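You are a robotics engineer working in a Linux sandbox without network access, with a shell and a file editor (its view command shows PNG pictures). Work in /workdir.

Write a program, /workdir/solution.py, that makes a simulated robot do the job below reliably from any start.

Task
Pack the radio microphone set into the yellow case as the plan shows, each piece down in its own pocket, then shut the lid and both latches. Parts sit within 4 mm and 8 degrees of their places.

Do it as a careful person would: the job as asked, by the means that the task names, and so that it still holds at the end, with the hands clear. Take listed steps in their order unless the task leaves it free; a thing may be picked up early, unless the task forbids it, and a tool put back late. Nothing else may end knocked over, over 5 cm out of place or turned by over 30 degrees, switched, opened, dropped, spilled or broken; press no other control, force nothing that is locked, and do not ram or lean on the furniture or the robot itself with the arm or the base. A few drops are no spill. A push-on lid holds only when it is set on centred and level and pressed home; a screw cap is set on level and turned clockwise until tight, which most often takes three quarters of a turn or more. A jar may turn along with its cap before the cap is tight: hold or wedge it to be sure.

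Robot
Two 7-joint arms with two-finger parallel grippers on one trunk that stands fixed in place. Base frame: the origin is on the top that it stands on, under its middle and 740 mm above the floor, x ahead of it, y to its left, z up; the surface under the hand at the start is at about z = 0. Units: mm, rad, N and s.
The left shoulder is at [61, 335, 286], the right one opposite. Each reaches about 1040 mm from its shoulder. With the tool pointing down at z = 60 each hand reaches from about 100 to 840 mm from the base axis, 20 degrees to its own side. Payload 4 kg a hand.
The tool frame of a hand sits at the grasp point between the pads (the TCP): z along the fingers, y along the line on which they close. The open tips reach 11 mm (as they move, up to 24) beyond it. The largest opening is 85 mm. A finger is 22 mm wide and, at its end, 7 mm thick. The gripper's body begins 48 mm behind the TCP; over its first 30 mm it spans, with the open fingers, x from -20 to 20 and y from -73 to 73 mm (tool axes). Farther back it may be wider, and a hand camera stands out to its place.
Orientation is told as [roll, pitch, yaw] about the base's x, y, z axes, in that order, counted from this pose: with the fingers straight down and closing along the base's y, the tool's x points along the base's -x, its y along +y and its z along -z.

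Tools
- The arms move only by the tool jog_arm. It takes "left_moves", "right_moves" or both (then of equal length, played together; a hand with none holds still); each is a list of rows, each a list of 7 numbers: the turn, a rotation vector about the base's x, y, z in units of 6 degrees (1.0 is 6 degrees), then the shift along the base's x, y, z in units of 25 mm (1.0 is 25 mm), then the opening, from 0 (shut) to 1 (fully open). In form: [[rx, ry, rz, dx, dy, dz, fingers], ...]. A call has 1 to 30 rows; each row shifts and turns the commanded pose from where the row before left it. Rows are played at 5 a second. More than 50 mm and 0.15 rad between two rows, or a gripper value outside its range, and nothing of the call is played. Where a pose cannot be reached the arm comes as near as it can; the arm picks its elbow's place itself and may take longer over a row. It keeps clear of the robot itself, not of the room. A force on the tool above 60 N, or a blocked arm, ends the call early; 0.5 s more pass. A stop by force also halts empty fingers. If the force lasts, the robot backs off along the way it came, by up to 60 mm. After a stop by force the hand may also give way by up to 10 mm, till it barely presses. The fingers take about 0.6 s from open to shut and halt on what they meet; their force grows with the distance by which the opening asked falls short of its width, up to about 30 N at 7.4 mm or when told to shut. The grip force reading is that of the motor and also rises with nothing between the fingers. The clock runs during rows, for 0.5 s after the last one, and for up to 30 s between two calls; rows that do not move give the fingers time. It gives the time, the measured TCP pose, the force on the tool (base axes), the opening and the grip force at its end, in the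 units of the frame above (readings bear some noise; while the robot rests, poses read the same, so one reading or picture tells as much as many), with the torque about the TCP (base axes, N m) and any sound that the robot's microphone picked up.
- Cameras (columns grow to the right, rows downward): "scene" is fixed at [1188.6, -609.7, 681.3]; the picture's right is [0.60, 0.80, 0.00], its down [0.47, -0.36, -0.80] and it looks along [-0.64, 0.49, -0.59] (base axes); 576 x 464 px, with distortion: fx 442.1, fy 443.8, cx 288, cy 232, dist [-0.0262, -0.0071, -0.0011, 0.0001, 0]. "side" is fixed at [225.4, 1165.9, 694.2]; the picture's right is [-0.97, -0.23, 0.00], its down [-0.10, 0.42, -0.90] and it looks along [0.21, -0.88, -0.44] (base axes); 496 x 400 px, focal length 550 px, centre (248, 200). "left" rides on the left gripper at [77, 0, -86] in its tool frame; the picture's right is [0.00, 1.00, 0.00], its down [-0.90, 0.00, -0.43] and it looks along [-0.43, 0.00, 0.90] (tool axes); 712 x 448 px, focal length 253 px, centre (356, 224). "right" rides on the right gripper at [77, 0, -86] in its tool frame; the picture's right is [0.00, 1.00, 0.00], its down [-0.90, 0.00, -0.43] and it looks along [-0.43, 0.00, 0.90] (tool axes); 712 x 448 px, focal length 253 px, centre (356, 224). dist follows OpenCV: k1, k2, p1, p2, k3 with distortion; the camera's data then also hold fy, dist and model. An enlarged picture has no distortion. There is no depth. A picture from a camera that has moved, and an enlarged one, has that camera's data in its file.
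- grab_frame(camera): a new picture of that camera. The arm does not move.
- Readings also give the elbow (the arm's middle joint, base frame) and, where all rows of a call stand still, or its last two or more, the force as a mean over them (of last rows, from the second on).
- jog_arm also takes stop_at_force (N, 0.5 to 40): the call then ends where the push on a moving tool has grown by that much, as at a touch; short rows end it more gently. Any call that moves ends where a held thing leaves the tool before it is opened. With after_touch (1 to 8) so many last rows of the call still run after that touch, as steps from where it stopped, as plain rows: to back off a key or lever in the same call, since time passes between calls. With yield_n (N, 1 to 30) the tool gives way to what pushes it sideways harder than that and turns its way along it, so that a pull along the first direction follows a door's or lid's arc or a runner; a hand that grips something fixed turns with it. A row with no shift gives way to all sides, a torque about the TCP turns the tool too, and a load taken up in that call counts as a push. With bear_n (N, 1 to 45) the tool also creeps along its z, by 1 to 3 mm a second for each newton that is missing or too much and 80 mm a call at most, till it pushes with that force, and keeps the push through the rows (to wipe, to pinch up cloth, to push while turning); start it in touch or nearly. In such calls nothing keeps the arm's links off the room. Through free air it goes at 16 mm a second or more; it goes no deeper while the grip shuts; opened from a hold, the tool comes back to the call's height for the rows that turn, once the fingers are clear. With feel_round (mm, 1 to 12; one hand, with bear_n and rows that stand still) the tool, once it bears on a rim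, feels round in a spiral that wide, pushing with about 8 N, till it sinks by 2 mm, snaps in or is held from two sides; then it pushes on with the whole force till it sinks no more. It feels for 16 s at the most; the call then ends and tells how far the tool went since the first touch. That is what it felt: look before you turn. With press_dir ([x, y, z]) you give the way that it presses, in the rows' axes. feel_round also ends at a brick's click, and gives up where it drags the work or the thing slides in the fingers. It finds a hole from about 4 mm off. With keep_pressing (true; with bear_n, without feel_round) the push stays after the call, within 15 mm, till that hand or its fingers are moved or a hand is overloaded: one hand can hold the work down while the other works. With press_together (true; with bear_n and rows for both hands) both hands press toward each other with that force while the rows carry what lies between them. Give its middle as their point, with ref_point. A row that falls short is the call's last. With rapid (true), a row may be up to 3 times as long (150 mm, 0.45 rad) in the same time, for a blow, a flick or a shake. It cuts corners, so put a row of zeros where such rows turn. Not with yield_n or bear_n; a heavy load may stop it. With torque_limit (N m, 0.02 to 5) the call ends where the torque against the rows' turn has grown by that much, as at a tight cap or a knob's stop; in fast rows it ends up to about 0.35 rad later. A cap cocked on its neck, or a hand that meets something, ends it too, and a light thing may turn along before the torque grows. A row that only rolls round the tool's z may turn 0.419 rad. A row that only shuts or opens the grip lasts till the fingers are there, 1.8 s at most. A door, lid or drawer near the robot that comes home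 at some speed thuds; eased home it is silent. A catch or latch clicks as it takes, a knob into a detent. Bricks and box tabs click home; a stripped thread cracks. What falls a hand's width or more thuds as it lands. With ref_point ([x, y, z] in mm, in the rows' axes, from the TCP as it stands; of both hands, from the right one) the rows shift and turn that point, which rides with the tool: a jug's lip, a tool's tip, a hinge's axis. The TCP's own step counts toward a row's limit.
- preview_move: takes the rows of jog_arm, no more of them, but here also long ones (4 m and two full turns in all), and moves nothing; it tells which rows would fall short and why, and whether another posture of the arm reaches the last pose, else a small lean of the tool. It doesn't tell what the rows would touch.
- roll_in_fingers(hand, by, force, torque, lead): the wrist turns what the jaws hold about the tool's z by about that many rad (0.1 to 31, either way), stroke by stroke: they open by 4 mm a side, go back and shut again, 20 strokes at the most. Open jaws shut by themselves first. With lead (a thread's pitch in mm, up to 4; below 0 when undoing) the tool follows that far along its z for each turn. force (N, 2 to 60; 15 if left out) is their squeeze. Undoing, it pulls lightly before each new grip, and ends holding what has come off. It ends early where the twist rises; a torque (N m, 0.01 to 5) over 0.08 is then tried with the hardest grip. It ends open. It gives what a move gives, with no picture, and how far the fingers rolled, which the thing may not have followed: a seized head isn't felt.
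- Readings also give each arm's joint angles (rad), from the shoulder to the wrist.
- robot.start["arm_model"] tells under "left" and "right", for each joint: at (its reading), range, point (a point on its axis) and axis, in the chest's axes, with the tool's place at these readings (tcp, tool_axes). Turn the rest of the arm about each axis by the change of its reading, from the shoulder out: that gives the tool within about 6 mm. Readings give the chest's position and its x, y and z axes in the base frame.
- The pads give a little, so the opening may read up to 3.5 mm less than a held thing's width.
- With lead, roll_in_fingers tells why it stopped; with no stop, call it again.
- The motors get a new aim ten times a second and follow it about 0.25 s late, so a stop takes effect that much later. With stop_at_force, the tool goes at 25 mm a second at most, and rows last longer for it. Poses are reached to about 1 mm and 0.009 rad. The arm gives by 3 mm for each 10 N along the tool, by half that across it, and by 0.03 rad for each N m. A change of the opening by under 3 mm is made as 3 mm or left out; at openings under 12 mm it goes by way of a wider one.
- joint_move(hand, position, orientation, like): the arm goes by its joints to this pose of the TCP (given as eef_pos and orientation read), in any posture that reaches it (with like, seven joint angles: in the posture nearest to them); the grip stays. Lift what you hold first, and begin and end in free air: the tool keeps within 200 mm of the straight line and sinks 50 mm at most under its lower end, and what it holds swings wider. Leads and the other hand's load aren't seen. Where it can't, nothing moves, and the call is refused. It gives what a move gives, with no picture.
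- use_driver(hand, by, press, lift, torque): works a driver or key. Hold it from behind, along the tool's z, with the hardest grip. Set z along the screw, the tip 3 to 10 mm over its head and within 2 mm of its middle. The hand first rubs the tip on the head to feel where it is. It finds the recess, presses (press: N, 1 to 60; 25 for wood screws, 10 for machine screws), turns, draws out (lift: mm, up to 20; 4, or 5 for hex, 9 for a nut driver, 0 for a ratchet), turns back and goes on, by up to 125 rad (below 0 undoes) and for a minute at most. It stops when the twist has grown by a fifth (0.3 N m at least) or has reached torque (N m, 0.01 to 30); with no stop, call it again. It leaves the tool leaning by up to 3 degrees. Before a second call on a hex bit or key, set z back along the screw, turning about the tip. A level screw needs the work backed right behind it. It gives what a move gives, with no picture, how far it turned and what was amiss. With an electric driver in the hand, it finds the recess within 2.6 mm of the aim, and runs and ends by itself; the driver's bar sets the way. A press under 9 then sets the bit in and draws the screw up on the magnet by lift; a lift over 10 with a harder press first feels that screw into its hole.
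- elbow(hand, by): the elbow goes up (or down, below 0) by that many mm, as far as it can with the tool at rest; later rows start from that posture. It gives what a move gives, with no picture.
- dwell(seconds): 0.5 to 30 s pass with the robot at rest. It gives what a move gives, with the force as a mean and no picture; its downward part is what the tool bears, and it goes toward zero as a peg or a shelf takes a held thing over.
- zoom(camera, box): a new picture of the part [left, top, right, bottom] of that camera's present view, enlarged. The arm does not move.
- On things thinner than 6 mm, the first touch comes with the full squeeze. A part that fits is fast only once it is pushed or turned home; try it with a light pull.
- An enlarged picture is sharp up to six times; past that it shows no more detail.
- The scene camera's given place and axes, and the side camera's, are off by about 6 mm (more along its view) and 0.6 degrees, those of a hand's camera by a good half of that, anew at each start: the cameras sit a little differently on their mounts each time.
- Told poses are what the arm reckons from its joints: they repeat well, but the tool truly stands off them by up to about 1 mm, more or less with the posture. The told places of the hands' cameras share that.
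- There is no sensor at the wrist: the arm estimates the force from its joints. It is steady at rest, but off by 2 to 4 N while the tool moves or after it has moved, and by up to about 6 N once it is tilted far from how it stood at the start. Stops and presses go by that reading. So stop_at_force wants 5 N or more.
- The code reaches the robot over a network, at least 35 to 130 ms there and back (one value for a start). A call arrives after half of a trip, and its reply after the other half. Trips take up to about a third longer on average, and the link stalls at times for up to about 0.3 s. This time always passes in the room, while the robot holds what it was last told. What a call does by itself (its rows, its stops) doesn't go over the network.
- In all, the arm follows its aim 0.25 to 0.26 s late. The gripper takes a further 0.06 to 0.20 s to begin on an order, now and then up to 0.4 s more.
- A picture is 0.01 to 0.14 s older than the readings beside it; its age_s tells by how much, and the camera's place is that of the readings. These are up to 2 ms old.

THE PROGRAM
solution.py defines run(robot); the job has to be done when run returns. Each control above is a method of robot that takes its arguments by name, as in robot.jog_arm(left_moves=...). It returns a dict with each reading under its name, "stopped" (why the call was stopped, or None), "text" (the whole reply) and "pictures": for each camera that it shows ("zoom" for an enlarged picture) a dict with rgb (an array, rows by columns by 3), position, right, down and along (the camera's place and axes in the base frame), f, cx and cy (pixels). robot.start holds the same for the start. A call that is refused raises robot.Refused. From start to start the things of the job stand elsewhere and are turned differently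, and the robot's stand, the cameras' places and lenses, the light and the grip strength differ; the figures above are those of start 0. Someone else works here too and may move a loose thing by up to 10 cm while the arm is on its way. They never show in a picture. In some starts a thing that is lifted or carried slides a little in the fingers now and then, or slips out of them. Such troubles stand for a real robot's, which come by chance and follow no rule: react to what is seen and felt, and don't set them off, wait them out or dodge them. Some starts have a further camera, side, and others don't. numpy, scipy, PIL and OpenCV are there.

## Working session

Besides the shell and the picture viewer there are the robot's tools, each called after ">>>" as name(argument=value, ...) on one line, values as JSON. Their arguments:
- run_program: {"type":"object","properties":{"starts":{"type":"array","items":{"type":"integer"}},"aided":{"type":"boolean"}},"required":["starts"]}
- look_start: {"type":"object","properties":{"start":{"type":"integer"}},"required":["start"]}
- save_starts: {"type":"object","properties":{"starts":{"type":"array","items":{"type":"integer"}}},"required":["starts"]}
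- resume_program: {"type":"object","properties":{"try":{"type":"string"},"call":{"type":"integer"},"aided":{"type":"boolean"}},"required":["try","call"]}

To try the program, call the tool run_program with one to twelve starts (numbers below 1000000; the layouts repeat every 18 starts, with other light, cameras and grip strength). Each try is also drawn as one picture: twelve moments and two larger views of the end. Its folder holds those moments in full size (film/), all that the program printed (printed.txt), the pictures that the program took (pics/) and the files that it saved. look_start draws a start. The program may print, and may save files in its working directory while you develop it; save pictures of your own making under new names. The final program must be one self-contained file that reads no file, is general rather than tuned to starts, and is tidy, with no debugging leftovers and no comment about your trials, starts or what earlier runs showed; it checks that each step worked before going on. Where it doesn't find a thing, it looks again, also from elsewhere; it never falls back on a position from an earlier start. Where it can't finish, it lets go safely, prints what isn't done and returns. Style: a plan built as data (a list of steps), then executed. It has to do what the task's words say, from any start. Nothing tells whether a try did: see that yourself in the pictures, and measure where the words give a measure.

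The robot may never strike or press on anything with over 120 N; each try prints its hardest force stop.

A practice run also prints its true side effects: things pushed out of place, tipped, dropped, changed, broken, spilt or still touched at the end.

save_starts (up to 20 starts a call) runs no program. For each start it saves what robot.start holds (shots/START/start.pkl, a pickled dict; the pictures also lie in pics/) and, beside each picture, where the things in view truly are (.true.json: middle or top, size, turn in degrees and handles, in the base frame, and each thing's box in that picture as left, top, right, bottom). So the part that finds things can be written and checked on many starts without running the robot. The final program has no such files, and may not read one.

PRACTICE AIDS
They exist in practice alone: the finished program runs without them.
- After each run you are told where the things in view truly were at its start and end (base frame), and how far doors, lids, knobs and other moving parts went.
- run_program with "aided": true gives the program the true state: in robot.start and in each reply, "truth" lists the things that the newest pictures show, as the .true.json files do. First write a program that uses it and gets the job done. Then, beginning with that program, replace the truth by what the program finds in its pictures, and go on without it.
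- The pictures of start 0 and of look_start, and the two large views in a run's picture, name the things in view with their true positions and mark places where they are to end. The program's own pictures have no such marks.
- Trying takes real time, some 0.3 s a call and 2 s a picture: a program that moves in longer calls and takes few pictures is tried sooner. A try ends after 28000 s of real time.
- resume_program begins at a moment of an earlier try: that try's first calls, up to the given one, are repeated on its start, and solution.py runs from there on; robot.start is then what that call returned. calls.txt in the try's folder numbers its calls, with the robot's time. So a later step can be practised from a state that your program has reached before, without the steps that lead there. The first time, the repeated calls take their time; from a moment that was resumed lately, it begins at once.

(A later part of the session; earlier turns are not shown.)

>>> run_program(starts=[152,150,149,154,160,161,162,163,164,165,166,167])

```text
start 152: the program ran to its end; ended at 1089 s after 689 calls; force stops 0; side effects: none; picture: runs/038_start152/film.png
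truly, at the start (base frame, mm): yellow case middle [388.0, -81.0, 31.0], turned 140.0 degrees; radio receiver middle [543.0, -430.0, 32.0], turned -69.0 degrees; mains adapter middle [140.0, 116.0, 28.0], turned -152.0 degrees; lapel tin middle [300.0, 141.0, 26.0], turned 131.0 degrees; red belt pack middle [148.0, 239.0, 33.0], turned -149.0 degrees; blue belt pack middle [320.0, -365.0, 33.0], turned 60.0 degrees; spare cell middle [722.0, -265.0, 29.0], turned 35.0 degrees; spare cell middle [165.0, 9.0, 29.0], turned -114.0 degrees; windshield middle [636.0, -364.0, 30.0], turned -48.0 degrees; windshield middle [8.0, 192.0, 30.0], turned 158.0 degrees; red vocal microphone middle [748.0, -182.0, 19.0], turned -40.0 degrees; blue vocal microphone middle [279.0, 271.0, 19.0], turned 127.0 degrees; yellow case lid middle [271.0, -221.0, 183.0], turned to 100.0 degrees (shut 0.0, open 100.0); yellow case right latch middle [420.0, 113.0, 23.0], turned to 70.0 degrees (shut 0.0, open 70.0); yellow case left latch middle [574.0, -16.0, 23.0], turned to 70.0 degrees (shut 0.0, open 70.0); packing plan middle [449.0, -604.0, 133.0], turned 131.0 degrees
truly, at the end (base frame, mm): yellow case middle [388.0, -81.0, 31.0], turned 140.0 degrees; radio receiver middle [397.0, -188.0, 58.0], turned 140.0 degrees; mains adapter middle [303.0, -109.0, 54.0], turned 140.0 degrees; lapel tin middle [248.0, -62.0, 52.0], turned 139.0 degrees; red belt pack middle [460.0, -170.0, 59.0], turned 140.0 degrees; blue belt pack middle [401.0, -120.0, 59.0], turned 140.0 degrees; spare cell middle [343.0, -71.0, 55.0], turned 140.0 degrees; spare cell middle [291.0, -29.0, 55.0], turned 140.0 degrees; windshield middle [534.0, -93.0, 56.0], turned -180.0 degrees; windshield middle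 [317.0, 17.0, 56.0], turned -154.0 degrees; red vocal microphone middle [438.0, -84.0, 54.0], turned -40.0 degrees; blue vocal microphone middle [411.0, 8.0, 54.0], turned 140.0 degrees; packing plan middle [449.0, -604.0, 133.0], turned 131.0 degrees
truly, parts that move: yellow case lid turns from 0 (shut) to 100 (open) degrees: 100 at the start, -0 to 100 on the way, -0 at the end; yellow case right latch turns from 0 (shut) to 70 (open) degrees: 70 at the start, -0 to 70 on the way, 0 at the end; yellow case left latch turns from 0 (shut) to 70 (open) degrees: 70 at the start, 0 to 70 on the way, 0 at the end
The set is packed, and the lid and both latches are shut.

start 150: the program ran to its end; ended at 1105 s after 692 calls; force stops 0; side effects: none; picture: runs/038_start150/film.png
truly, at the start (base frame, mm): yellow case middle [403.0, -83.0, 31.0], turned 134.0 degrees; radio receiver middle [543.0, -378.0, 32.0], turned -63.0 degrees; mains adapter middle [161.0, 3.0, 28.0], turned 37.0 degrees; lapel tin middle [169.0, 146.0, 26.0], turned -73.0 degrees; red belt pack middle [97.0, -38.0, 33.0], turned 120.0 degrees; blue belt pack middle [656.0, -349.0, 33.0], turned -147.0 degrees; spare cell middle [719.0, -383.0, 29.0], turned -169.0 degrees; spare cell middle [256.0, 186.0, 29.0], turned -60.0 degrees; windshield middle [679.0, -438.0, 30.0], turned -70.0 degrees; windshield middle [267.0, 84.0, 30.0], turned 32.0 degrees; red vocal microphone middle [713.0, -180.0, 19.0], turned -60.0 degrees; blue vocal microphone middle [291.0, 249.0, 19.0], turned 139.0 degrees; yellow case lid middle [271.0, -209.0, 183.0], turned to 100.0 degrees (shut 0.0, open 100.0); yellow case right latch middle [456.0, 107.0, 23.0], turned to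 70.0 degrees (shut 0.0, open 70.0); yellow case left latch middle [594.0, -38.0, 23.0], turned to 70.0 degrees (shut 0.0, open 70.0); packing plan middle [492.0, -564.0, 133.0], turned 132.0 degrees
truly, at the end (base frame, mm): yellow case middle [403.0, -83.0, 31.0], turned 134.0 degrees; radio receiver middle [400.0, -189.0, 58.0], turned 134.0 degrees; mains adapter middle [316.0, -102.0, 54.0], turned 133.0 degrees; lapel tin middle [265.0, -49.0, 52.0], turned 133.0 degrees; red belt pack middle [466.0, -178.0, 59.0], turned 134.0 degrees; blue belt pack middle [411.0, -122.0, 59.0], turned 134.0 degrees; spare cell middle [357.0, -67.0, 55.0], turned 134.0 degrees; spare cell middle [312.0, -21.0, 55.0], turned 134.0 degrees; windshield middle [546.0, -109.0, 56.0], turned 57.0 degrees; windshield middle [342.0, 23.0, 56.0], turned -108.0 degrees; red vocal microphone middle [452.0, -91.0, 54.0], turned -46.0 degrees; blue vocal microphone middle [434.0, 6.0, 54.0], turned 134.0 degrees; packing plan middle [492.0, -564.0, 133.0], turned 132.0 degrees
truly, parts that move: yellow case lid turns from 0 (shut) to 100 (open) degrees: 100 at the start, -0 to 100 on the way, -0 at the end; yellow case right latch turns from 0 (shut) to 70 (open) degrees: 70 at the start, 0 to 70 on the way, 0 at the end; yellow case left latch turns from 0 (shut) to 70 (open) degrees: 70 at the start, 0 to 70 on the way, 0 at the end
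The set is packed, and the lid and both latches are shut.

start 149: the program ran to its end; ended at 1056 s after 662 calls; force stops 0; side effects: none; picture: runs/038_start149/film.png
truly, at the start (base frame, mm): yellow case middle [431.0, -134.0, 31.0], turned 135.0 degrees; radio receiver middle [582.0, -405.0, 32.0], turned 77.0 degrees; mains adapter middle [186.0, -42.0, 28.0], turned -126.0 degrees; lapel tin middle [108.0, 47.0, 26.0], turned 3.0 degrees; red belt pack middle [229.0, 24.0, 33.0], turned 126.0 degrees; blue belt pack middle [800.0, -347.0, 33.0], turned 26.0 degrees; spare cell middle [645.0, -246.0, 29.0], turned 64.0 degrees; spare cell middle [438.0, 117.0, 29.0], turned -118.0 degrees; windshield middle [564.0, -28.0, 30.0], turned 125.0 degrees; windshield middle [231.0, 205.0, 30.0], turned -134.0 degrees; red vocal microphone middle [793.0, -235.0, 19.0], turned -47.0 degrees; blue vocal microphone middle [330.0, 211.0, 19.0], turned 137.0 degrees; yellow case lid middle [302.0, -263.0, 183.0], turned to 100.0 degrees (shut 0.0, open 100.0); yellow case right latch middle [480.0, 56.0, 23.0], turned to 70.0 degrees (shut 0.0, open 70.0); yellow case left latch middle [622.0, -85.0, 23.0], turned to 70.0 degrees (shut 0.0, open 70.0)
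truly, at the end (base frame, mm): yellow case middle [431.0, -134.0, 31.0], turned 135.0 degrees; radio receiver middle [430.0, -241.0, 58.0], turned 135.0 degrees; mains adapter middle [345.0, -155.0, 54.0], turned 135.0 degrees; lapel tin middle [292.0, -103.0, 52.0], turned 134.0 degrees; red belt pack middle [494.0, -228.0, 59.0], turned 135.0 degrees; blue belt pack middle [439.0, -175.0, 59.0], turned 135.0 degrees; spare cell middle [385.0, -120.0, 55.0], turned 135.0 degrees; spare cell middle [339.0, -74.0, 55.0], turned 135.0 degrees; windshield middle [370.0, -29.0, 56.0], turned -102.0 degrees; windshield middle [574.0, -159.0, 56.0], turned 95.0 degrees; red vocal microphone middle [481.0, -142.0, 54.0], turned -45.0 degrees; blue vocal microphone middle [462.0, -47.0, 54.0], turned 135.0 degrees; packing plan middle [460.0, -635.0, 133.0], turned 138.0 degrees
truly, parts that move: yellow case lid turns from 0 (shut) to 100 (open) degrees: 100 at the start, -0 to 100 on the way, -0 at the end; yellow case right latch turns from 0 (shut) to 70 (open) degrees: 70 at the start, 0 to 70 on the way, 0 at the end; yellow case left latch turns from 0 (shut) to 70 (open) degrees: 70 at the start, 0 to 70 on the way, 0 at the end
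fill the rear microphone pocket if that is easy: the right hand was stopped (stopped in row 6 (right hand): the held thing left the tool; the commanded pose is now the measured one)
free the right hand: the red microphone has slipped out of the fingers
The set is packed, and the lid and both latches are shut.

start 154: the program ran to its end; ended at 1176 s after 754 calls; force stops 0; side effects: none; picture: runs/038_start154/film.png
truly, at the start (base frame, mm): yellow case middle [396.0, -99.0, 31.0], turned 135.0 degrees; radio receiver middle [511.0, -391.0, 32.0], turned -48.0 degrees; mains adapter middle [180.0, 186.0, 28.0], turned -45.0 degrees; lapel tin middle [81.0, -73.0, 26.0], turned 100.0 degrees; red belt pack middle [130.0, 128.0, 33.0], turned 109.0 degrees; blue belt pack middle [570.0, -19.0, 33.0], turned 30.0 degrees; spare cell middle [600.0, -186.0, 29.0], turned 110.0 degrees; spare cell middle [402.0, 129.0, 29.0], turned 53.0 degrees; windshield middle [674.0, -284.0, 30.0], turned -21.0 degrees; windshield middle [194.0, 39.0, 30.0], turned -100.0 degrees; red vocal microphone middle [736.0, -189.0, 19.0], turned -35.0 degrees; blue vocal microphone middle [293.0, 218.0, 19.0], turned 141.0 degrees; yellow case lid middle [267.0, -228.0, 183.0], turned to 100.0 degrees (shut 0.0, open 100.0); yellow case right latch middle [445.0, 91.0, 23.0], turned to 70.0 degrees (shut 0.0, open 70.0); yellow case left latch middle [586.0, -50.0, 23.0], turned to 70.0 degrees (shut 0.0, open 70.0); packing plan middle [436.0, -549.0, 133.0], turned 133.0 degrees
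truly, at the end (base frame, mm): yellow case middle [396.0, -99.0, 31.0], turned 135.0 degrees; radio receiver middle [397.0, -205.0, 58.0], turned 135.0 degrees; mains adapter middle [309.0, -119.0, 54.0], turned 135.0 degrees; red belt pack middle [459.0, -194.0, 59.0], turned 135.0 degrees; blue belt pack middle [405.0, -138.0, 59.0], turned 135.0 degrees; spare cell middle [351.0, -85.0, 55.0], turned 135.0 degrees; spare cell middle [304.0, -38.0, 55.0], turned 135.0 degrees; windshield middle [540.0, -122.0, 56.0], turned -154.0 degrees; windshield middle [334.0, 5.0, 56.0], turned 122.0 degrees; red vocal microphone middle [446.0, -106.0, 54.0], turned -45.0 degrees; blue vocal microphone middle [426.0, -11.0, 54.0], turned 135.0 degrees; packing plan middle [436.0, -549.0, 133.0], turned 133.0 degrees
truly, parts that move: yellow case lid turns from 0 (shut) to 100 (open) degrees: 100 at the start, -0 to 100 on the way, -0 at the end; yellow case right latch turns from 0 (shut) to 70 (open) degrees: 70 at the start, -0 to 70 on the way, 0 at the end; yellow case left latch turns from 0 (shut) to 70 (open) degrees: 70 at the start, 0 to 70 on the way, 0 at the end
fill the receiver pocket if that is easy: the receiver does not go into the receiver pocket
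free the right hand: something is in the way of the receiver
free the right hand: something is in the way of the receiver
free the right hand: something is in the way of the receiver
The set is packed, and the lid and both latches are shut.

start 160: the program ran to its end; ended at 1062 s after 632 calls; force stops 0; side effects: none; picture: runs/038_start160/film.png
truly, at the start (base frame, mm): yellow case middle [427.0, -138.0, 31.0], turned 137.0 degrees; radio receiver middle [565.0, -380.0, 32.0], turned 156.0 degrees; mains adapter middle [143.0, 74.0, 28.0], turned -126.0 degrees; lapel tin middle [55.0, 217.0, 26.0], turned -110.0 degrees; red belt pack middle [215.0, 168.0, 33.0], turned 72.0 degrees; blue belt pack middle [684.0, -520.0, 33.0], turned -104.0 degrees; spare cell middle [698.0, -359.0, 29.0], turned -156.0 degrees; spare cell middle [428.0, 159.0, 29.0], turned 36.0 degrees; windshield middle [551.0, 20.0, 30.0], turned 148.0 degrees; windshield middle [147.0, -112.0, 30.0], turned -106.0 degrees; red vocal microphone middle [791.0, -272.0, 19.0], turned -42.0 degrees; blue vocal microphone middle [297.0, 249.0, 19.0], turned 140.0 degrees; packing plan middle [424.0, -553.0, 133.0], turned 124.0 degrees; yellow case lid middle [302.0, -271.0, 183.0], turned to 100.0 degrees (shut 0.0, open 100.0); yellow case right latch middle [470.0, 54.0, 23.0], turned to 70.0 degrees (shut 0.0, open 70.0); yellow case left latch middle [616.0, -83.0, 23.0], turned to 70.0 degrees (shut 0.0, open 70.0)
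truly, at the end (base frame, mm): yellow case middle [427.0, -138.0, 31.0], turned 137.0 degrees; radio receiver middle [430.0, -245.0, 58.0], turned 137.0 degrees; mains adapter middle [341.0, -162.0, 54.0], turned 137.0 degrees; lapel tin middle [286.0, -111.0, 52.0], turned 137.0 degrees; red belt pack middle [493.0, -230.0, 59.0], turned 137.0 degrees; blue belt pack middle [437.0, -176.0, 59.0], turned 137.0 degrees; spare cell middle [380.0, -125.0, 55.0], turned 137.0 degrees; spare cell middle [332.0, -79.0, 55.0], turned 137.0 degrees; windshield middle [363.0, -35.0, 56.0], turned 17.0 degrees; windshield middle [570.0, -157.0, 56.0], turned -55.0 degrees; red vocal microphone middle [476.0, -143.0, 54.0], turned -43.0 degrees; blue vocal microphone middle [455.0, -49.0, 54.0], turned 136.0 degrees; packing plan middle [424.0, -553.0, 133.0], turned 124.0 degrees
truly, parts that move: yellow case lid turns from 0 (shut) to 100 (open) degrees: 100 at the start, -0 to 100 on the way, -0 at the end; yellow case right latch turns from 0 (shut) to 70 (open) degrees: 70 at the start, -0 to 70 on the way, 0 at the end; yellow case left latch turns from 0 (shut) to 70 (open) degrees: 70 at the start, 0 to 70 on the way, 0 at the end
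The set is packed, and the lid and both latches are shut.

start 161: the program ran to its end; ended at 1020 s after 640 calls; force stops 0; side effects: none; picture: runs/038_start161/film.png
truly, at the start (base frame, mm): yellow case middle [431.0, -134.0, 31.0], turned 135.0 degrees; radio receiver middle [694.0, -344.0, 32.0], turned -115.0 degrees; mains adapter middle [273.0, 103.0, 28.0], turned 76.0 degrees; lapel tin middle [148.0, 156.0, 26.0], turned -30.0 degrees; red belt pack middle [431.0, 120.0, 33.0], turned 29.0 degrees; blue belt pack middle [725.0, -500.0, 33.0], turned -23.0 degrees; spare cell middle [619.0, -497.0, 29.0], turned -1.0 degrees; spare cell middle [211.0, 301.0, 29.0], turned -23.0 degrees; windshield middle [444.0, -395.0, 30.0], turned -19.0 degrees; windshield middle [189.0, 51.0, 30.0], turned 10.0 degrees; red vocal microphone middle [780.0, -223.0, 19.0], turned -41.0 degrees; blue vocal microphone middle [323.0, 211.0, 19.0], turned 135.0 degrees; yellow case lid middle [302.0, -263.0, 183.0], turned to 100.0 degrees (shut 0.0, open 100.0); yellow case right latch middle [480.0, 56.0, 23.0], turned to 70.0 degrees (shut 0.0, open 70.0); yellow case left latch middle [622.0, -85.0, 23.0], turned to 70.0 degrees (shut 0.0, open 70.0)
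truly, at the end (base frame, mm): yellow case middle [431.0, -134.0, 31.0], turned 135.0 degrees; radio receiver middle [431.0, -240.0, 58.0], turned 135.0 degrees; mains adapter middle [346.0, -155.0, 54.0], turned 135.0 degrees; lapel tin middle [292.0, -103.0, 52.0], turned 135.0 degrees; red belt pack middle [494.0, -228.0, 59.0], turned 135.0 degrees; blue belt pack middle [439.0, -173.0, 59.0], turned 135.0 degrees; spare cell middle [386.0, -120.0, 55.0], turned 135.0 degrees; spare cell middle [340.0, -74.0, 55.0], turned 135.0 degrees; windshield middle [573.0, -158.0, 56.0], turned -68.0 degrees; windshield middle [369.0, -30.0, 56.0], turned -120.0 degrees; red vocal microphone middle [481.0, -142.0, 54.0], turned -45.0 degrees; blue vocal microphone middle [462.0, -46.0, 54.0], turned 135.0 degrees; packing plan middle [493.0, -661.0, 133.0], turned 135.0 degrees
truly, parts that move: yellow case lid turns from 0 (shut) to 100 (open) degrees: 100 at the start, -0 to 100 on the way, -0 at the end; yellow case right latch turns from 0 (shut) to 70 (open) degrees: 70 at the start, 0 to 70 on the way, 0 at the end; yellow case left latch turns from 0 (shut) to 70 (open) degrees: 70 at the start, 0 to 70 on the way, 0 at the end
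The set is packed, and the lid and both latches are shut.

start 162: the program ran to its end; ended at 1237 s after 736 calls; force stops 0; side effects: none; picture: runs/038_start162/film.png
truly, at the start (base frame, mm): yellow case middle [400.0, -103.0, 31.0], turned 127.0 degrees; radio receiver middle [580.0, -452.0, 32.0], turned 132.0 degrees; mains adapter middle [127.0, 70.0, 28.0], turned 66.0 degrees; lapel tin middle [161.0, -148.0, 26.0], turned 93.0 degrees; red belt pack middle [420.0, 153.0, 33.0], turned 131.0 degrees; blue belt pack middle [654.0, -235.0, 33.0], turned 28.0 degrees; spare cell middle [858.0, -301.0, 29.0], turned 42.0 degrees; spare cell middle [286.0, 151.0, 29.0], turned 6.0 degrees; windshield middle [531.0, -335.0, 30.0], turned -28.0 degrees; windshield middle [234.0, 108.0, 30.0], turned 117.0 degrees; red vocal microphone middle [748.0, -190.0, 19.0], turned -42.0 degrees; blue vocal microphone middle [309.0, 256.0, 19.0], turned 135.0 degrees; yellow case lid middle [254.0, -213.0, 183.0], turned to 100.0 degrees (shut 0.0, open 100.0); packing plan middle [452.0, -555.0, 133.0], turned 135.0 degrees; yellow case right latch middle [476.0, 78.0, 23.0], turned to 70.0 degrees (shut 0.0, open 70.0); yellow case left latch middle [595.0, -82.0, 23.0], turned to 70.0 degrees (shut 0.0, open 70.0)
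truly, at the end (base frame, mm): yellow case middle [400.0, -103.0, 31.0], turned 127.0 degrees; radio receiver middle [384.0, -209.0, 58.0], turned 127.0 degrees; mains adapter middle [312.0, -112.0, 54.0], turned 126.0 degrees; lapel tin middle [267.0, -52.0, 52.0], turned 126.0 degrees; red belt pack middle [450.0, -206.0, 59.0], turned 127.0 degrees; blue belt pack middle [403.0, -144.0, 59.0], turned 127.0 degrees; spare cell middle [357.0, -85.0, 55.0], turned 127.0 degrees; spare cell middle [318.0, -30.0, 55.0], turned 126.0 degrees; windshield middle [539.0, -148.0, 56.0], turned 102.0 degrees; windshield middle [354.0, 7.0, 56.0], turned 56.0 degrees; red vocal microphone middle [448.0, -118.0, 54.0], turned -53.0 degrees; blue vocal microphone middle [442.0, -21.0, 54.0], turned 127.0 degrees; packing plan middle [452.0, -555.0, 133.0], turned 135.0 degrees
truly, parts that move: yellow case lid turns from 0 (shut) to 100 (open) degrees: 100 at the start, -0 to 100 on the way, -0 at the end; yellow case right latch turns from 0 (shut) to 70 (open) degrees: 70 at the start, 0 to 70 on the way, 0 at the end; yellow case left latch turns from 0 (shut) to 70 (open) degrees: 70 at the start, -0 to 70 on the way, 0 at the end
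fill the inner belt pack pocket if that is easy: the right hand was stopped (stopped in row 5 (right hand): the held thing left the tool; the commanded pose is now the measured one)
free the right hand: the blue belt pack has slipped out of the fingers
The set is packed, and the lid and both latches are shut.

start 163: the program ran to its end; ended at 1089 s after 654 calls; force stops 0; side effects: none; picture: runs/038_start163/film.png
truly, at the start (base frame, mm): yellow case middle [459.0, -144.0, 31.0], turned 132.0 degrees; radio receiver middle [541.0, -444.0, 32.0], turned -43.0 degrees; mains adapter middle [240.0, 15.0, 28.0], turned -59.0 degrees; lapel tin middle [175.0, 194.0, 26.0], turned 147.0 degrees; red belt pack middle [302.0, 86.0, 33.0], turned 1.0 degrees; blue belt pack middle [629.0, -288.0, 33.0], turned -89.0 degrees; spare cell middle [700.0, -467.0, 29.0], turned 150.0 degrees; spare cell middle [200.0, 117.0, 29.0], turned -102.0 degrees; windshield middle [730.0, -377.0, 30.0], turned -80.0 degrees; windshield middle [72.0, 93.0, 30.0], turned 131.0 degrees; red vocal microphone middle [808.0, -257.0, 19.0], turned -40.0 degrees; blue vocal microphone middle [353.0, 205.0, 19.0], turned 136.0 degrees; yellow case lid middle [324.0, -267.0, 183.0], turned to 100.0 degrees (shut 0.0, open 100.0); packing plan middle [433.0, -571.0, 133.0], turned 137.0 degrees; yellow case right latch middle [516.0, 44.0, 23.0], turned to 70.0 degrees (shut 0.0, open 70.0); yellow case left latch middle [651.0, -104.0, 23.0], turned to 70.0 degrees (shut 0.0, open 70.0)
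truly, at the end (base frame, mm): yellow case middle [459.0, -144.0, 31.0], turned 132.0 degrees; radio receiver middle [453.0, -251.0, 58.0], turned 132.0 degrees; mains adapter middle [371.0, -161.0, 54.0], turned 132.0 degrees; lapel tin middle [322.0, -107.0, 52.0], turned 131.0 degrees; red belt pack middle [518.0, -240.0, 59.0], turned 134.0 degrees; blue belt pack middle [466.0, -183.0, 59.0], turned 133.0 degrees; spare cell middle [415.0, -128.0, 55.0], turned 133.0 degrees; spare cell middle [369.0, -79.0, 55.0], turned 132.0 degrees; windshield middle [600.0, -173.0, 56.0], turned 48.0 degrees; windshield middle [402.0, -36.0, 56.0], turned 80.0 degrees; red vocal microphone middle [508.0, -155.0, 54.0], turned -48.0 degrees; blue vocal microphone middle [494.0, -59.0, 54.0], turned 133.0 degrees; packing plan middle [433.0, -571.0, 133.0], turned 137.0 degrees
truly, parts that move: yellow case lid turns from 0 (shut) to 100 (open) degrees: 100 at the start, -0 to 100 on the way, -0 at the end; yellow case right latch turns from 0 (shut) to 70 (open) degrees: 70 at the start, 0 to 70 on the way, 0 at the end; yellow case left latch turns from 0 (shut) to 70 (open) degrees: 70 at the start, 0 to 70 on the way, 0 at the end
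The set is packed, and the lid and both latches are shut.

start 164: the program ran to its end; ended at 977 s after 650 calls; force stops 0; side effects: none; picture: runs/038_start164/film.png
truly, at the start (base frame, mm): yellow case middle [426.0, -107.0, 31.0], turned 134.0 degrees; radio receiver middle [579.0, -425.0, 32.0], turned 70.0 degrees; mains adapter middle [246.0, 64.0, 28.0], turned -48.0 degrees; lapel tin middle [-3.0, 176.0, 26.0], turned 136.0 degrees; red belt pack middle [93.0, 108.0, 33.0], turned 156.0 degrees; blue belt pack middle [643.0, -301.0, 33.0], turned 134.0 degrees; spare cell middle [515.0, -378.0, 29.0], turned 59.0 degrees; spare cell middle [316.0, 128.0, 29.0], turned -124.0 degrees; windshield middle [656.0, -221.0, 30.0], turned 107.0 degrees; windshield middle [150.0, 212.0, 30.0], turned 81.0 degrees; red vocal microphone middle [742.0, -204.0, 19.0], turned -47.0 degrees; blue vocal microphone middle [314.0, 251.0, 19.0], turned 132.0 degrees; yellow case lid middle [295.0, -235.0, 183.0], turned to 100.0 degrees (shut 0.0, open 100.0); yellow case right latch middle [477.0, 82.0, 23.0], turned to 70.0 degrees (shut 0.0, open 70.0); yellow case left latch middle [617.0, -61.0, 23.0], turned to 70.0 degrees (shut 0.0, open 70.0); packing plan middle [423.0, -542.0, 133.0], turned 135.0 degrees
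truly, at the end (base frame, mm): yellow case middle [426.0, -108.0, 31.0], turned 134.0 degrees; radio receiver middle [424.0, -214.0, 58.0], turned 135.0 degrees; mains adapter middle [340.0, -126.0, 54.0], turned 134.0 degrees; lapel tin middle [287.0, -75.0, 52.0], turned 135.0 degrees; red belt pack middle [488.0, -202.0, 59.0], turned 134.0 degrees; blue belt pack middle [434.0, -148.0, 59.0], turned 134.0 degrees; spare cell middle [380.0, -93.0, 55.0], turned 134.0 degrees; spare cell middle [334.0, -45.0, 55.0], turned 135.0 degrees; windshield middle [567.0, -133.0, 56.0], turned -116.0 degrees; windshield middle [364.0, -3.0, 56.0], turned 123.0 degrees; red vocal microphone middle [476.0, -116.0, 54.0], turned -46.0 degrees; blue vocal microphone middle [458.0, -20.0, 54.0], turned 134.0 degrees; packing plan middle [423.0, -542.0, 133.0], turned 135.0 degrees
truly, parts that move: yellow case lid turns from 0 (shut) to 100 (open) degrees: 100 at the start, -0 to 100 on the way, -0 at the end; yellow case right latch turns from 0 (shut) to 70 (open) degrees: 70 at the start, 0 to 70 on the way, 0 at the end; yellow case left latch turns from 0 (shut) to 70 (open) degrees: 70 at the start, 0 to 70 on the way, 0 at the end
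fill the receiver pocket if that is easy: not where it was: receiver
The set is packed, and the lid and both latches are shut.

start 165: the program ran to its end; ended at 1093 s after 692 calls; force stops 0; side effects: none; picture: runs/038_start165/film.png
truly, at the start (base frame, mm): yellow case middle [396.0, -99.0, 31.0], turned 135.0 degrees; radio receiver middle [759.0, -381.0, 32.0], turned -180.0 degrees; lapel tin middle [249.0, 125.0, 26.0], turned 95.0 degrees; red belt pack middle [187.0, 76.0, 33.0], turned -73.0 degrees; blue belt pack middle [585.0, -221.0, 33.0], turned 81.0 degrees; spare cell middle [525.0, -293.0, 29.0], turned 94.0 degrees; spare cell middle [152.0, 263.0, 29.0], turned -71.0 degrees; windshield middle [686.0, -263.0, 30.0], turned 28.0 degrees; windshield middle [127.0, 127.0, 30.0], turned 5.0 degrees; red vocal microphone middle [760.0, -207.0, 19.0], turned -44.0 degrees; blue vocal microphone middle [318.0, 241.0, 19.0], turned 129.0 degrees; yellow case right latch middle [445.0, 91.0, 23.0], turned to 70.0 degrees (shut 0.0, open 70.0); yellow case lid middle [267.0, -228.0, 183.0], turned to 100.0 degrees (shut 0.0, open 100.0); yellow case left latch middle [586.0, -50.0, 23.0], turned to 70.0 degrees (shut 0.0, open 70.0); packing plan middle [442.0, -516.0, 133.0], turned 134.0 degrees
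truly, at the end (base frame, mm): yellow case middle [396.0, -99.0, 31.0], turned 135.0 degrees; radio receiver middle [395.0, -206.0, 58.0], turned 135.0 degrees; lapel tin middle [257.0, -68.0, 52.0], turned 135.0 degrees; red belt pack middle [459.0, -193.0, 59.0], turned 135.0 degrees; blue belt pack middle [404.0, -138.0, 59.0], turned 134.0 degrees; spare cell middle [304.0, -38.0, 55.0], turned 135.0 degrees; spare cell middle [350.0, -83.0, 55.0], turned 135.0 degrees; windshield middle [539.0, -122.0, 56.0], turned -107.0 degrees; windshield middle [334.0, 6.0, 56.0], turned -127.0 degrees; red vocal microphone middle [446.0, -107.0, 54.0], turned -45.0 degrees; blue vocal microphone middle [427.0, -11.0, 54.0], turned 135.0 degrees; packing plan middle [442.0, -516.0, 133.0], turned 134.0 degrees
truly, parts that move: yellow case right latch turns from 0 (shut) to 70 (open) degrees: 70 at the start, -0 to 70 on the way, 0 at the end; yellow case lid turns from 0 (shut) to 100 (open) degrees: 100 at the start, -0 to 100 on the way, -0 at the end; yellow case left latch turns from 0 (shut) to 70 (open) degrees: 70 at the start, 0 to 70 on the way, 0 at the end
The set is packed, and the lid and both latches are shut.

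start 166: the program ran to its end; ended at 1140 s after 707 calls; force stops 0; side effects: none; picture: runs/038_start166/film.png
truly, at the start (base frame, mm): yellow case middle [391.0, -94.0, 31.0], turned 134.0 degrees; radio receiver middle [643.0, -338.0, 32.0], turned 126.0 degrees; mains adapter middle [-40.0, 157.0, 28.0], turned -146.0 degrees; lapel tin middle [146.0, -9.0, 26.0], turned 7.0 degrees; red belt pack middle [234.0, 83.0, 33.0], turned 49.0 degrees; blue belt pack middle [736.0, -270.0, 33.0], turned 108.0 degrees; spare cell middle [636.0, -83.0, 29.0], turned -63.0 degrees; spare cell middle [100.0, 135.0, 29.0], turned 142.0 degrees; windshield middle [503.0, -358.0, 30.0], turned 1.0 degrees; windshield middle [176.0, 164.0, 30.0], turned -52.0 degrees; red vocal microphone middle [761.0, -183.0, 19.0], turned -45.0 degrees; blue vocal microphone middle [323.0, 233.0, 19.0], turned 132.0 degrees; yellow case lid middle [260.0, -221.0, 183.0], turned to 100.0 degrees (shut 0.0, open 100.0); yellow case right latch middle [442.0, 96.0, 23.0], turned to 70.0 degrees (shut 0.0, open 70.0); packing plan middle [442.0, -584.0, 133.0], turned 137.0 degrees; yellow case left latch middle [582.0, -47.0, 23.0], turned to 70.0 degrees (shut 0.0, open 70.0)
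truly, at the end (base frame, mm): yellow case middle [391.0, -93.0, 31.0], turned 134.0 degrees; radio receiver middle [389.0, -200.0, 58.0], turned 134.0 degrees; mains adapter middle [304.0, -114.0, 54.0], turned 134.0 degrees; lapel tin middle [253.0, -60.0, 52.0], turned 129.0 degrees; red belt pack middle [453.0, -189.0, 59.0], turned 134.0 degrees; blue belt pack middle [398.0, -133.0, 59.0], turned 134.0 degrees; spare cell middle [346.0, -78.0, 55.0], turned 134.0 degrees; spare cell middle [300.0, -31.0, 55.0], turned 134.0 degrees; windshield middle [533.0, -118.0, 56.0], turned -128.0 degrees; windshield middle [329.0, 12.0, 56.0], turned 173.0 degrees; red vocal microphone middle [440.0, -101.0, 54.0], turned -46.0 degrees; blue vocal microphone middle [423.0, -6.0, 54.0], turned 134.0 degrees; packing plan middle [442.0, -584.0, 133.0], turned 137.0 degrees
truly, parts that move: yellow case lid turns from 0 (shut) to 100 (open) degrees: 100 at the start, -0 to 100 on the way, -0 at the end; yellow case right latch turns from 0 (shut) to 70 (open) degrees: 70 at the start, 0 to 70 on the way, 0 at the end; yellow case left latch turns from 0 (shut) to 70 (open) degrees: 70 at the start, -0 to 70 on the way, 0 at the end
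fill the left windshield pocket if that is easy: the fingers missed the windshield
fill the inner cell pocket if that is easy: the right hand was stopped (stopped in row 4 (right hand): the held thing left the tool; the commanded pose is now the measured one)
free the right hand: the spare cell has slipped out of the fingers
The set is packed, and the lid and both latches are shut.

start 167: the program ran to its end; ended at 1111 s after 674 calls; force stops 0; side effects: none; picture: runs/038_start167/film.png
truly, at the start (base frame, mm): yellow case middle [431.0, -134.0, 31.0], turned 135.0 degrees; radio receiver middle [582.0, -405.0, 32.0], turned 77.0 degrees; mains adapter middle [186.0, -42.0, 28.0], turned -126.0 degrees; lapel tin middle [108.0, 47.0, 26.0], turned 3.0 degrees; red belt pack middle [229.0, 24.0, 33.0], turned 126.0 degrees; blue belt pack middle [800.0, -347.0, 33.0], turned 26.0 degrees; spare cell middle [645.0, -246.0, 29.0], turned 64.0 degrees; spare cell middle [438.0, 117.0, 29.0], turned -118.0 degrees; windshield middle [564.0, -28.0, 30.0], turned 125.0 degrees; windshield middle [231.0, 205.0, 30.0], turned -134.0 degrees; red vocal microphone middle [793.0, -235.0, 19.0], turned -47.0 degrees; blue vocal microphone middle [330.0, 211.0, 19.0], turned 137.0 degrees; yellow case lid middle [302.0, -263.0, 183.0], turned to 100.0 degrees (shut 0.0, open 100.0); yellow case right latch middle [480.0, 56.0, 23.0], turned to 70.0 degrees (shut 0.0, open 70.0); yellow case left latch middle [622.0, -85.0, 23.0], turned to 70.0 degrees (shut 0.0, open 70.0); packing plan middle [460.0, -635.0, 133.0], turned 138.0 degrees
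truly, at the end (base frame, mm): yellow case middle [431.0, -134.0, 31.0], turned 135.0 degrees; radio receiver middle [431.0, -241.0, 58.0], turned 135.0 degrees; mains adapter middle [346.0, -157.0, 54.0], turned 135.0 degrees; lapel tin middle [294.0, -104.0, 52.0], turned 135.0 degrees; red belt pack middle [495.0, -228.0, 59.0], turned 135.0 degrees; blue belt pack middle [440.0, -174.0, 59.0], turned 135.0 degrees; spare cell middle [386.0, -120.0, 55.0], turned 135.0 degrees; spare cell middle [340.0, -74.0, 55.0], turned 135.0 degrees; windshield middle [370.0, -31.0, 56.0], turned -102.0 degrees; windshield middle [574.0, -158.0, 56.0], turned 97.0 degrees; red vocal microphone middle [482.0, -141.0, 54.0], turned -45.0 degrees; blue vocal microphone middle [462.0, -46.0, 54.0], turned 135.0 degrees; packing plan middle [460.0, -635.0, 133.0], turned 138.0 degrees
truly, parts that move: yellow case lid turns from 0 (shut) to 100 (open) degrees: 100 at the start, -0 to 100 on the way, -0 at the end; yellow case right latch turns from 0 (shut) to 70 (open) degrees: 70 at the start, -0 to 70 on the way, 0 at the end; yellow case left latch turns from 0 (shut) to 70 (open) degrees: 70 at the start, -0 to 70 on the way, 0 at the end
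park a hand: the left hand has no clear way
park a hand: the left hand has no clear way
The set is packed, and the lid and both latches are shut.
```

```bash
cd /workdir/runs; grep -n "does not go into" -B42 -A50 038_start154/log.txt | cut -c1-190 | grep -v "visit"
```

```text
109-[231 396s] see_case   #44 True 0.90/248 case [395.4 -99.8] 134.84 
110-[231 396s] sits   #44 True windshield 0.81 shown 0.67 [-1.8  0.   1.2] seat- 
111-[232 396s] choose mains adapter right [180. 186. 128.] [ -0.   0. 316.] w36 twist 0.0 tcost 0 legs 1 
112-[235 403s] track   #45 mains adapter 0.5 0.91 shown 1.00  
113-[239 409s] feel   short 0.6 [-0.1  0.6  0.1] F [ 1.5 -2.1 -0.1] 
114-[241 412s] fingers   0 -> 35.9 41.6 
115-[248 425s] see_held   #46 mains adapter 0.88 shown 0.66 moved [ 1.9  0.8 -0.5] [-0.2  0.2  0.2]  sq 41.6 
116-[248 425s] see_case   #46 True 0.78/127 case [395.3 -99. ] 135.03 
117-[253 431s] feel   short 0.2 [-0.1  0.2 -0. ] F [ 2.6 -1.  -1.5] 
118-[254 431s] see_held   #47 mains adapter 0.88 shown 0.66 moved [ 1.9  1.  -0.6] [-0.2  0.2  0.1]  sq 41.2 
119-[254 431s] see_case   #47 True 0.88/135 case [395.  -98.7] 134.95 
120-[258 436s] feel   short 1.0 [-0.6 -0.1  0.9] F [ 2.5 -1.1 -2. ] 
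121-[263 440s] see_case   #48 True 0.72/159 case [394.9 -98.8] 135.02 
122-[263 440s] sits   #48 True mains adapter 0.90 shown 0.79 [0.3 0.2 0.4] seat- 
123-[268 454s] choose lapel tin left [ 80. -73. 126.] [  -0.    0. -440.] w42 twist 0.0 tcost 0 legs 4 cpu 2.9
124-[273 472s] track   #49 lapel tin 0.8 0.68 shown 0.86  
125-[277 477s] feel   short 0.5 [ 0.2 -0.2  0.4] F [-0.7  1.4  1.3] 
126-[279 480s] fingers   0 -> 42.1 42.1 
127-[285 490s] see_held   #50 lapel tin 0.85 shown 0.79 moved [ 0.5 -1.   1.1] [ 0.1  0.5 -0.1]  sq 41.0 
128-[285 490s] see_case   #50 True 0.68/150 case [ 396.  -100.6] 134.86 
129-[290 496s] feel   short 0.4 [ 0.  -0.2  0.4] F [-1.9  0.6  1.1] 
130-[291 496s] see_held   #51 lapel tin 0.84 shown 0.78 moved [ 0.3 -0.8  1.4] [-0.1  0.6 -0.1]  sq 41.8 
131-[291 496s] see_case   #51 True 0.86/104 case [ 395.9 -100.4] 134.88 
132-[295 501s] feel   short 0.7 [-0.   0.3  0.6] F [-1.2  0.5  1.3] 
133-[300 506s] see_case   #52 True 0.58/226 case [ 395.6 -100.6] 134.88 
134-[300 506s] sits   #52 True lapel tin 0.83 shown 0.74 [ 0.7 -0.2 -0. ] seat- 
135-[305 520s] choose receiver right [ 508. -393.  135.] [ -0.  -0. 132.] w42 twist 0.0 tcost 0 legs 4 
136-[308 525s] track   #53 receiver 3.9 0.78 shown 1.00  
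137-[312 531s] feel   short 0.5 [-0.3  0.4  0.1] F [ 2.9 -0.6 -0.1] 
138-[314 534s] fingers   0 -> 42.1 41.5 
139-[321 547s] see_held   #54 receiver 0.26 shown 0.67 moved [-0.1 -0.2 -0.7] [0.  0.2 0.1]  sq 41.6 cpu 1.8
140-[321 547s] see_case   #54 True 0.50/86 case [398.4 -99.3] 135.00 
141-[325 553s] feel   short 28.0 [-0.2 -0.  28. ] F [ 0.4 -0.5 -6.2] 
142-[331 557s] see_held   #55 receiver 0.24 shown 0.66 moved [-0.1 -0.2 -0.7] [-0.   0.2  0.1]  sq 41.1 cpu 1.5
143-[331 557s] see_case   #55 True 0.54/89 case [398.6 -99.5] 134.99 
144-[335 562s] feel   short 25.2 [ 1.2 -0.  25.2] F [ 3.1  0.2 -3.3] 
145-[341 566s] see_held   #56 receiver 0.24 shown 0.65 moved [-0.3 -0.1 -1.3] [-0.   0.3  0.2]  sq 41.5 cpu 1.9
146-[341 566s] see_case   #56 True 0.54/89 case [398.9 -99.7] 135.01 
147-[345 572s] feel   short 21.5 [ 0.2 -0.3 21.5] F [ 2.  -0.7 -4.5] 
148-[351 576s] see_held   #57 receiver 0.23 shown 0.66 moved [ 0.1  0.1 -1. ] [0.  0.2 0.1]  sq 41.5 cpu 1.8
149-[351 576s] see_case   #57 True 0.66/89 case [397.6 -98.2] 134.91 
150-[355 583s] feel   short 18.6 [ 0.3  0.1 18.6] F [ 2.9 -0.1 -4.9] 
151:[357 585s] insert SETBACK the receiver does not go into the receiver pocket
152-[358 585s] see_held   #58 receiver 0.44 shown 0.84 moved [9.  0.5 2.1] [ 0.1 50.3  0.2]  sq 41.5 cpu 1.8
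153-[364 599s] see_held   #59 receiver 0.22 shown 0.65 moved [-1.1  0.3 -1.2] [0.  0.3 0. ]  sq 41.1 cpu 2.2
154-[367 606s] feel   short 70.7 [-0.5  0.2 70.7] F [-1.   1.   0.7] 
155-[370 608s] see_held   #60 receiver 0.22 shown 0.65 moved [-1.4 -0.5 -1.2] [-0.   0.1 -0.1]  sq 42.0 cpu 2.0
156-[370 608s] set_down SETBACK something is in the way of the receiver
157-[371 608s] see_held   #61 receiver 0.22 shown 0.65 moved [-1.4 -0.5 -1.2] [-0.   0.2 -0.1]  sq 42.0 cpu 1.9
158-[376 614s] see_held   #62 receiver 0.22 shown 0.64 moved [-1.3 -0.6 -1.1] [-0.   0.2 -0.1]  sq 41.7 cpu 1.8
159-[379 620s] feel   short 70.3 [ 0.5  0.  70.3] F [-0.5  1.8  1.2] 
160-[382 622s] see_held   #63 receiver 0.22 shown 0.65 moved [-1.3 -0.3 -1.1] [-0.   0.1 -0.1]  sq 41.7 cpu 2.2
161-[382 622s] set_down SETBACK something is in the way of the receiver
162-[383 622s] see_held   #64 receiver 0.22 shown 0.64 moved [-1.4 -0.3 -1.2] [-0.   0.1 -0.1]  sq 41.7 cpu 2.0
163-[388 629s] see_held   #65 receiver 0.22 shown 0.65 moved [-1.5 -0.3 -1.3] [-0.   0.2  0. ]  sq 41.2 cpu 2.0
164-[391 635s] feel   short 70.0 [ 0.1  0.1 70. ] F [ 0.6  0.2 -0.8] 
165-[394 637s] see_held   #66 receiver 0.31 shown 0.79 moved [ 2.   0.4 -0.6] [-0.  10.  -0.2]  sq 41.5 cpu 2.0
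166-[394 637s] set_down SETBACK something is in the way of the receiver
167-[395 642s] feel   short 110.8 [  0.2   0.  110.8] F [-1.2  0.2  0.8] 
168-[402 651s] recover  cpu 18.5
170-[407 656s] match   #68 receiver 0.72 [ 594. -360.   32.]  
171-[407 656s] read_label   [0.17 0.92] 
172-[408 656s] choose receiver right [ 594. -360.  135.] [-0.  0. 89.] w42 twist 0.0 tcost 0 legs 1 
173-[411 664s] track   #69 receiver 0.9 0.81 shown 1.00  
174-[415 670s] feel   short 1.1 [ 1.1 -0.1 -0.4] F [ 1.9 -1.2  1.1] 
175-[417 672s] fingers   0 -> 42.1 41.3 
176-[425 690s] see_held   #70 receiver 0.79 shown 0.65 moved [-2.5 -0.  -0.8] [ 0.  -0.1  0.2]  sq 41.7 
177-[425 690s] see_case   #70 True 0.84/90 case [398.1 -99.1] 134.98 
178-[430 696s] feel   short 0.7 [-0.  -0.2 -0.7] F [ 2.8 -2.7 -3.5] 
179-[431 696s] see_held   #71 receiver 0.88 shown 0.65 moved [-2.5 -0.3 -0.8] [ 0.  -0.3  0.2]  sq 41.6 
180-[431 696s] see_case   #71 True 0.81/70 case [398.  -99.1] 135.08 
181-[435 701s] feel   short 1.3 [0.2 0.6 1.1] F [ 1.9 -0.2 -1.1] 
182-[440 706s] see_case   #72 True 0.71/139 case [398.3 -99.1] 135.00 
183-[440 706s] sits   #72 True receiver 0.75 shown 0.90 [ 0.1 -0.8  0.4] seat- 
184-[446 723s] choose spare cell left [404. 128. 131.] [   0.    0. -305.] w20 twist 0.0 tcost 0 legs 1 cpu 1.5
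185-[450 734s] track   #73 spare cell 2.9 0.84 shown 1.00  
186-[454 740s] feel   short 0.9 [ 0.   0.5 -0.7] F [-0.3  1.4  1.1] 
187-[456 742s] fingers   0 -> 19.9 42.3 
188-[462 751s] see_held   #74 spare cell 0.69 shown 0.58 moved [-0.8  0.3  0.4] [-0.2 -0.4  0.1]  sq 41.3 
189-[462 751s] see_case   #74 True 0.89/36 case [395.3 -99. ] 135.00 
190-[467 757s] feel   short 0.7 [ 0.3 -0.6  0.2] F [0.1 1.4 0.5] 
191-[468 757s] see_held   #75 spare cell 0.71 shown 0.60 moved [-0.7  0.3  0.4] [-0.1 -0.4  0.1]  sq 41.9 
192-[468 757s] see_case   #75 True 0.94/34 case [395.  -99.5] 134.88 
193-[472 762s] feel   short 0.2 [ 0.2  0.  -0.1] F [-0.5  0.7  0.5] 
194-[474 764s] fingers   28 -> 28.1 0.1 
195-[477 766s] see_case   #76 True 0.96/74 case [395.2 -99.5] 134.89 
196-[477 766s] sits   #76 True spare cell 0.87 shown 0.83 [-0.2  0.  -1.2] seat- 
197-[482 776s] choose spare cell right [ 600. -185.  131.] [ -0.  -0. 109.] w20 twist 0.0 tcost 0 legs 4 
198-[485 781s] track   #77 spare cell 1.0 0.85 shown 1.00  
199-[489 787s] feel   short 0.3 [ 0.3 -0.1 -0. ] F [ 2.2 -2.8  0.4] 
200-[491 789s] fingers   0 -> 19.9 41.3 
201-[497 798s] see_held   #78 spare cell 0.66 shown 0.58 moved [-1.2  1.  -0.5] [ 0.1 -0.2  0.2]  sq 41.9 
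```

```bash
cd /workdir/runs; grep -n "swing_out" 038_start167/log.txt; grep -n "swing_out" -B14 038_start167/log.txt | tail -18 | cut -c1-170; grep -n "lapel tin" 038_start154/log.txt | tail -8 | cut -c1-170; sed -n 110,208p ../src/c_arm.py
```

```text
1:[5 13s] swing_out  
2:[10 26s] swing_out  
66:[121 249s] swing_out  
1:[5 13s] swing_out  
2:[10 26s] swing_out  
--
52-[83 165s] match   #24 receiver 0.29 [ -19. -147.   32.]  
53-[83 165s] read_label   [-0.23 -0.11] 
54-[89 183s] visit right [ 155. -552.  259.] [ 28. 206.] share 0.10 
55-[93 190s] visit right [ 638. -490.  267.] [ 22. 185.] share 0.13 
56-[95 190s] match   #27 blue belt pack 0.93 [ 801. -349.   33.]  
57-[95 190s] read_label   [0.93 0.15] 
58-[96 190s] match   #28 receiver 0.83 [ 583. -406.   32.]  
59-[96 190s] read_label   [0.04 0.1 ] 
60-[97 190s] match   #29 receiver 0.84 [ 583. -406.   32.]  
61-[97 190s] read_label   [0.04 0.1 ] 
62-[104 208s] visit left [475. 141. 315.] [ 22. -99.] share 0.17 
63-[108 216s] visit left [  43. -193.  352.] [   1. -131.] share 0.11 
64-[113 232s] visit left [ 58.  44. 334.] [  15. -361.] share 0.12 
65-[116 237s] feel   short 0.1 [ 0.   0.1 -0.1] F [1.1 1.3 2.6] 
66:[121 249s] swing_out  
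48:[83 161s] match   #22 lapel tin 0.24 [ -63. -164.   26.]  
50:[84 161s] match   #23 lapel tin 0.83 [ 80. -73.  26.]  
123:[268 454s] choose lapel tin left [ 80. -73. 126.] [  -0.    0. -440.] w42 twist 0.0 tcost 0 legs 4 cpu 2.9
124:[273 472s] track   #49 lapel tin 0.8 0.68 shown 0.86  
127:[285 490s] see_held   #50 lapel tin 0.85 shown 0.79 moved [ 0.5 -1.   1.1] [ 0.1  0.5 -0.1]  sq 41.0 
130:[291 496s] see_held   #51 lapel tin 0.84 shown 0.78 moved [ 0.3 -0.8  1.4] [-0.1  0.6 -0.1]  sq 41.8 
134:[300 506s] sits   #52 True lapel tin 0.83 shown 0.74 [ 0.7 -0.2 -0. ] seat- 
246:[580 912s] sits   #89 True lapel tin 0.86 shown 0.72 [-0.6 -0.4 -0.6] seat- 
                block("arm", tool, (-20, -opening / 2 - 14, -45), (20, opening / 2 + 14, tip_reach(opening))),
                block("arm", tool, (-22, -76, -100), (22, 76, -20)),
                block("arm", tool, (0, -52, -170), (103, 52, -76))]


class Space:
    """The room that one arm has to move in."""

    def __init__(self, arm, solids):
        self.arm = arm
        self.for_links = Solids(solids)
        self.for_hand = Solids([*solids, arm.base])

    def gaps(self, poses, spheres):
        """The clearance of spheres that ride on the tool, at each pose."""
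        centres = np.einsum("nij,kj->nki", tool_axes(poses), spheres[:, :3]) + poses[:, None, :3]
        return self.for_hand.clearance(centres, spheres[:, 3])

    def link_gaps(self, elbows, wrists):
        """The links' clearance; toward the elbow each of them curves out to its own side of the hinge."""
        share = np.linspace(0, 1, 13)[:, None]
        upper = self.arm.shoulder + share[3:] * (elbows - self.arm.shoulder)[:, None]
        fore = elbows[:, None] + share * (wrists - elbows)[:, None]
        aside = ELBOW_BULGE * unit(np.cross(elbows - self.arm.shoulder, wrists - elbows))[:, None]
        return self.for_links.clearance(np.concatenate([upper, fore, upper[:, -5:] - aside, fore[:, :4] + aside], axis=1), LINK_RADIUS)

    def arm_gaps(self, poses):
        """The links' clearance at poses with the elbow on top (below 0 where out of reach), and the stretch."""
        elbows, wrists, stretch, allowed = self.arm.elbow_up(poses)
        return np.where(allowed, self.link_gaps(elbows, wrists), -1.0), stretch

    def trace(self, joints, poses):
        """The joint angles after straight legs through poses, or None if the arm jams or its links hit something."""
        track = self.arm.follow(joints, between(poses))
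        if track is None:
            return None
        points = np.array([self.arm.forward(q)[0] for q in np.r_[track[:-1:2], track[-1:]]])
        gaps = self.link_gaps(points[:, 3], points[:, 5])
        return track[-1] if gaps.min() >= min(LINK_GAP, gaps[0] - 1) else None

    def free(self, poses, spheres):
        """Whether the hand keeps well clear on the way; near the ends it may be as close as it is there."""
        way = between(poses)
        gaps = self.arm_gaps(way)[0]
        if gaps.min() < min(LINK_GAP, gaps[0] - 1):
            return False
        gaps = self.gaps(way, spheres)
        run = np.r_[0, np.cumsum(np.linalg.norm(np.diff(way[:, :3], axis=0), axis=1))]
        need = np.minimum(ROUTE_GAP, np.minimum(gaps[0] - 2 + 0.08 * run, gaps[-1] - 2 + 0.08 * (run[-1] - run)))
        return gaps[-1] > 0 and (gaps >= need).all()

    def windings(self, joints, start, goal):
        """The goal with each yaw that the wrist can turn to from here."""
        swing = self.arm.bearing(goal) - self.arm.bearing(start)
        turns = sorted(wrap(goal[5] - start[5]) + 2 * np.pi * np.arange(-1, 2), key=abs)
        return [np.r_[goal[:5], start[5] + by] for by in turns
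                if abs(joints[6] + self.arm.twist * (by - swing)) < np.pi + 0.4]

    def ways(self, start, goal, loaded, count):
        """Lists of corner poses from start to goal: plain ones first, then detours, short and low ones first."""
        def raised(pose, height, along_tool=False):
            way = unit(self.arm.wrist(pose) - pose[:3]) if along_tool else UP
            return shifted(pose, way * max(height - pose[2], 0) / way[2])

        def effort(poses):
            poses = np.array(poses)
            return np.linalg.norm(np.diff(poses[:, :3], axis=0), axis=1).sum() + loaded * 2 * poses[:, 2].max()

        top = max(start[2], goal[2])
        found = [[start, raised(start, h), raised(goal, h), goal] for h in (top, top + 50, 250, 390) if h >= top]
        dice = np.random.default_rng(0)
        for _ in range(count):
            height = dice.uniform(min(start[2], goal[2], 200), 420)
            a, b = (raised(pose, height * dice.choice([1, 1, 0.7, 0]), dice.random() < 0.5) for pose in (start, goal))
            shares = np.sort(dice.uniform(0.1, 0.9, dice.integers(1, 3)))
            aside = dice.normal(0, 130, 2)
            vias = []
            for share, turned in zip(shares, np.sort(np.clip(shares + dice.normal(0, 0.4, len(shares)), 0, 1))):
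                via = np.r_[a[:2] + share * (b[:2] - a[:2]) + aside + dice.normal(0, 70, 2), height, a[3:] + turned * (b[3:] - a[3:])]
                if not loaded:
                    via[3:5] *= dice.integers(2)
                vias.append(via)
            found.append([start, a, *vias, b, goal])
        return [[start, goal]] + sorted(found, key=effort)

    def route(self, joints, start, goal, spheres, loaded=False, detours=150, approved=lambda poses: True):
        """A clear way that the arm can follow, or None."""
        goals = self.windings(joints, start, goal)
        patience = 10
        for options in zip(*(self.ways(start, end, loaded, detours) for end in goals)):
            for poses in options:
                if self.free(poses, spheres):
                    arrival = self.trace(joints, poses)
                    if arrival is not None and approved(poses[1:]):
                        return Route(poses[1:], arrival)
                    patience -= 1
                    if not patience:
                        return None
        return None
```

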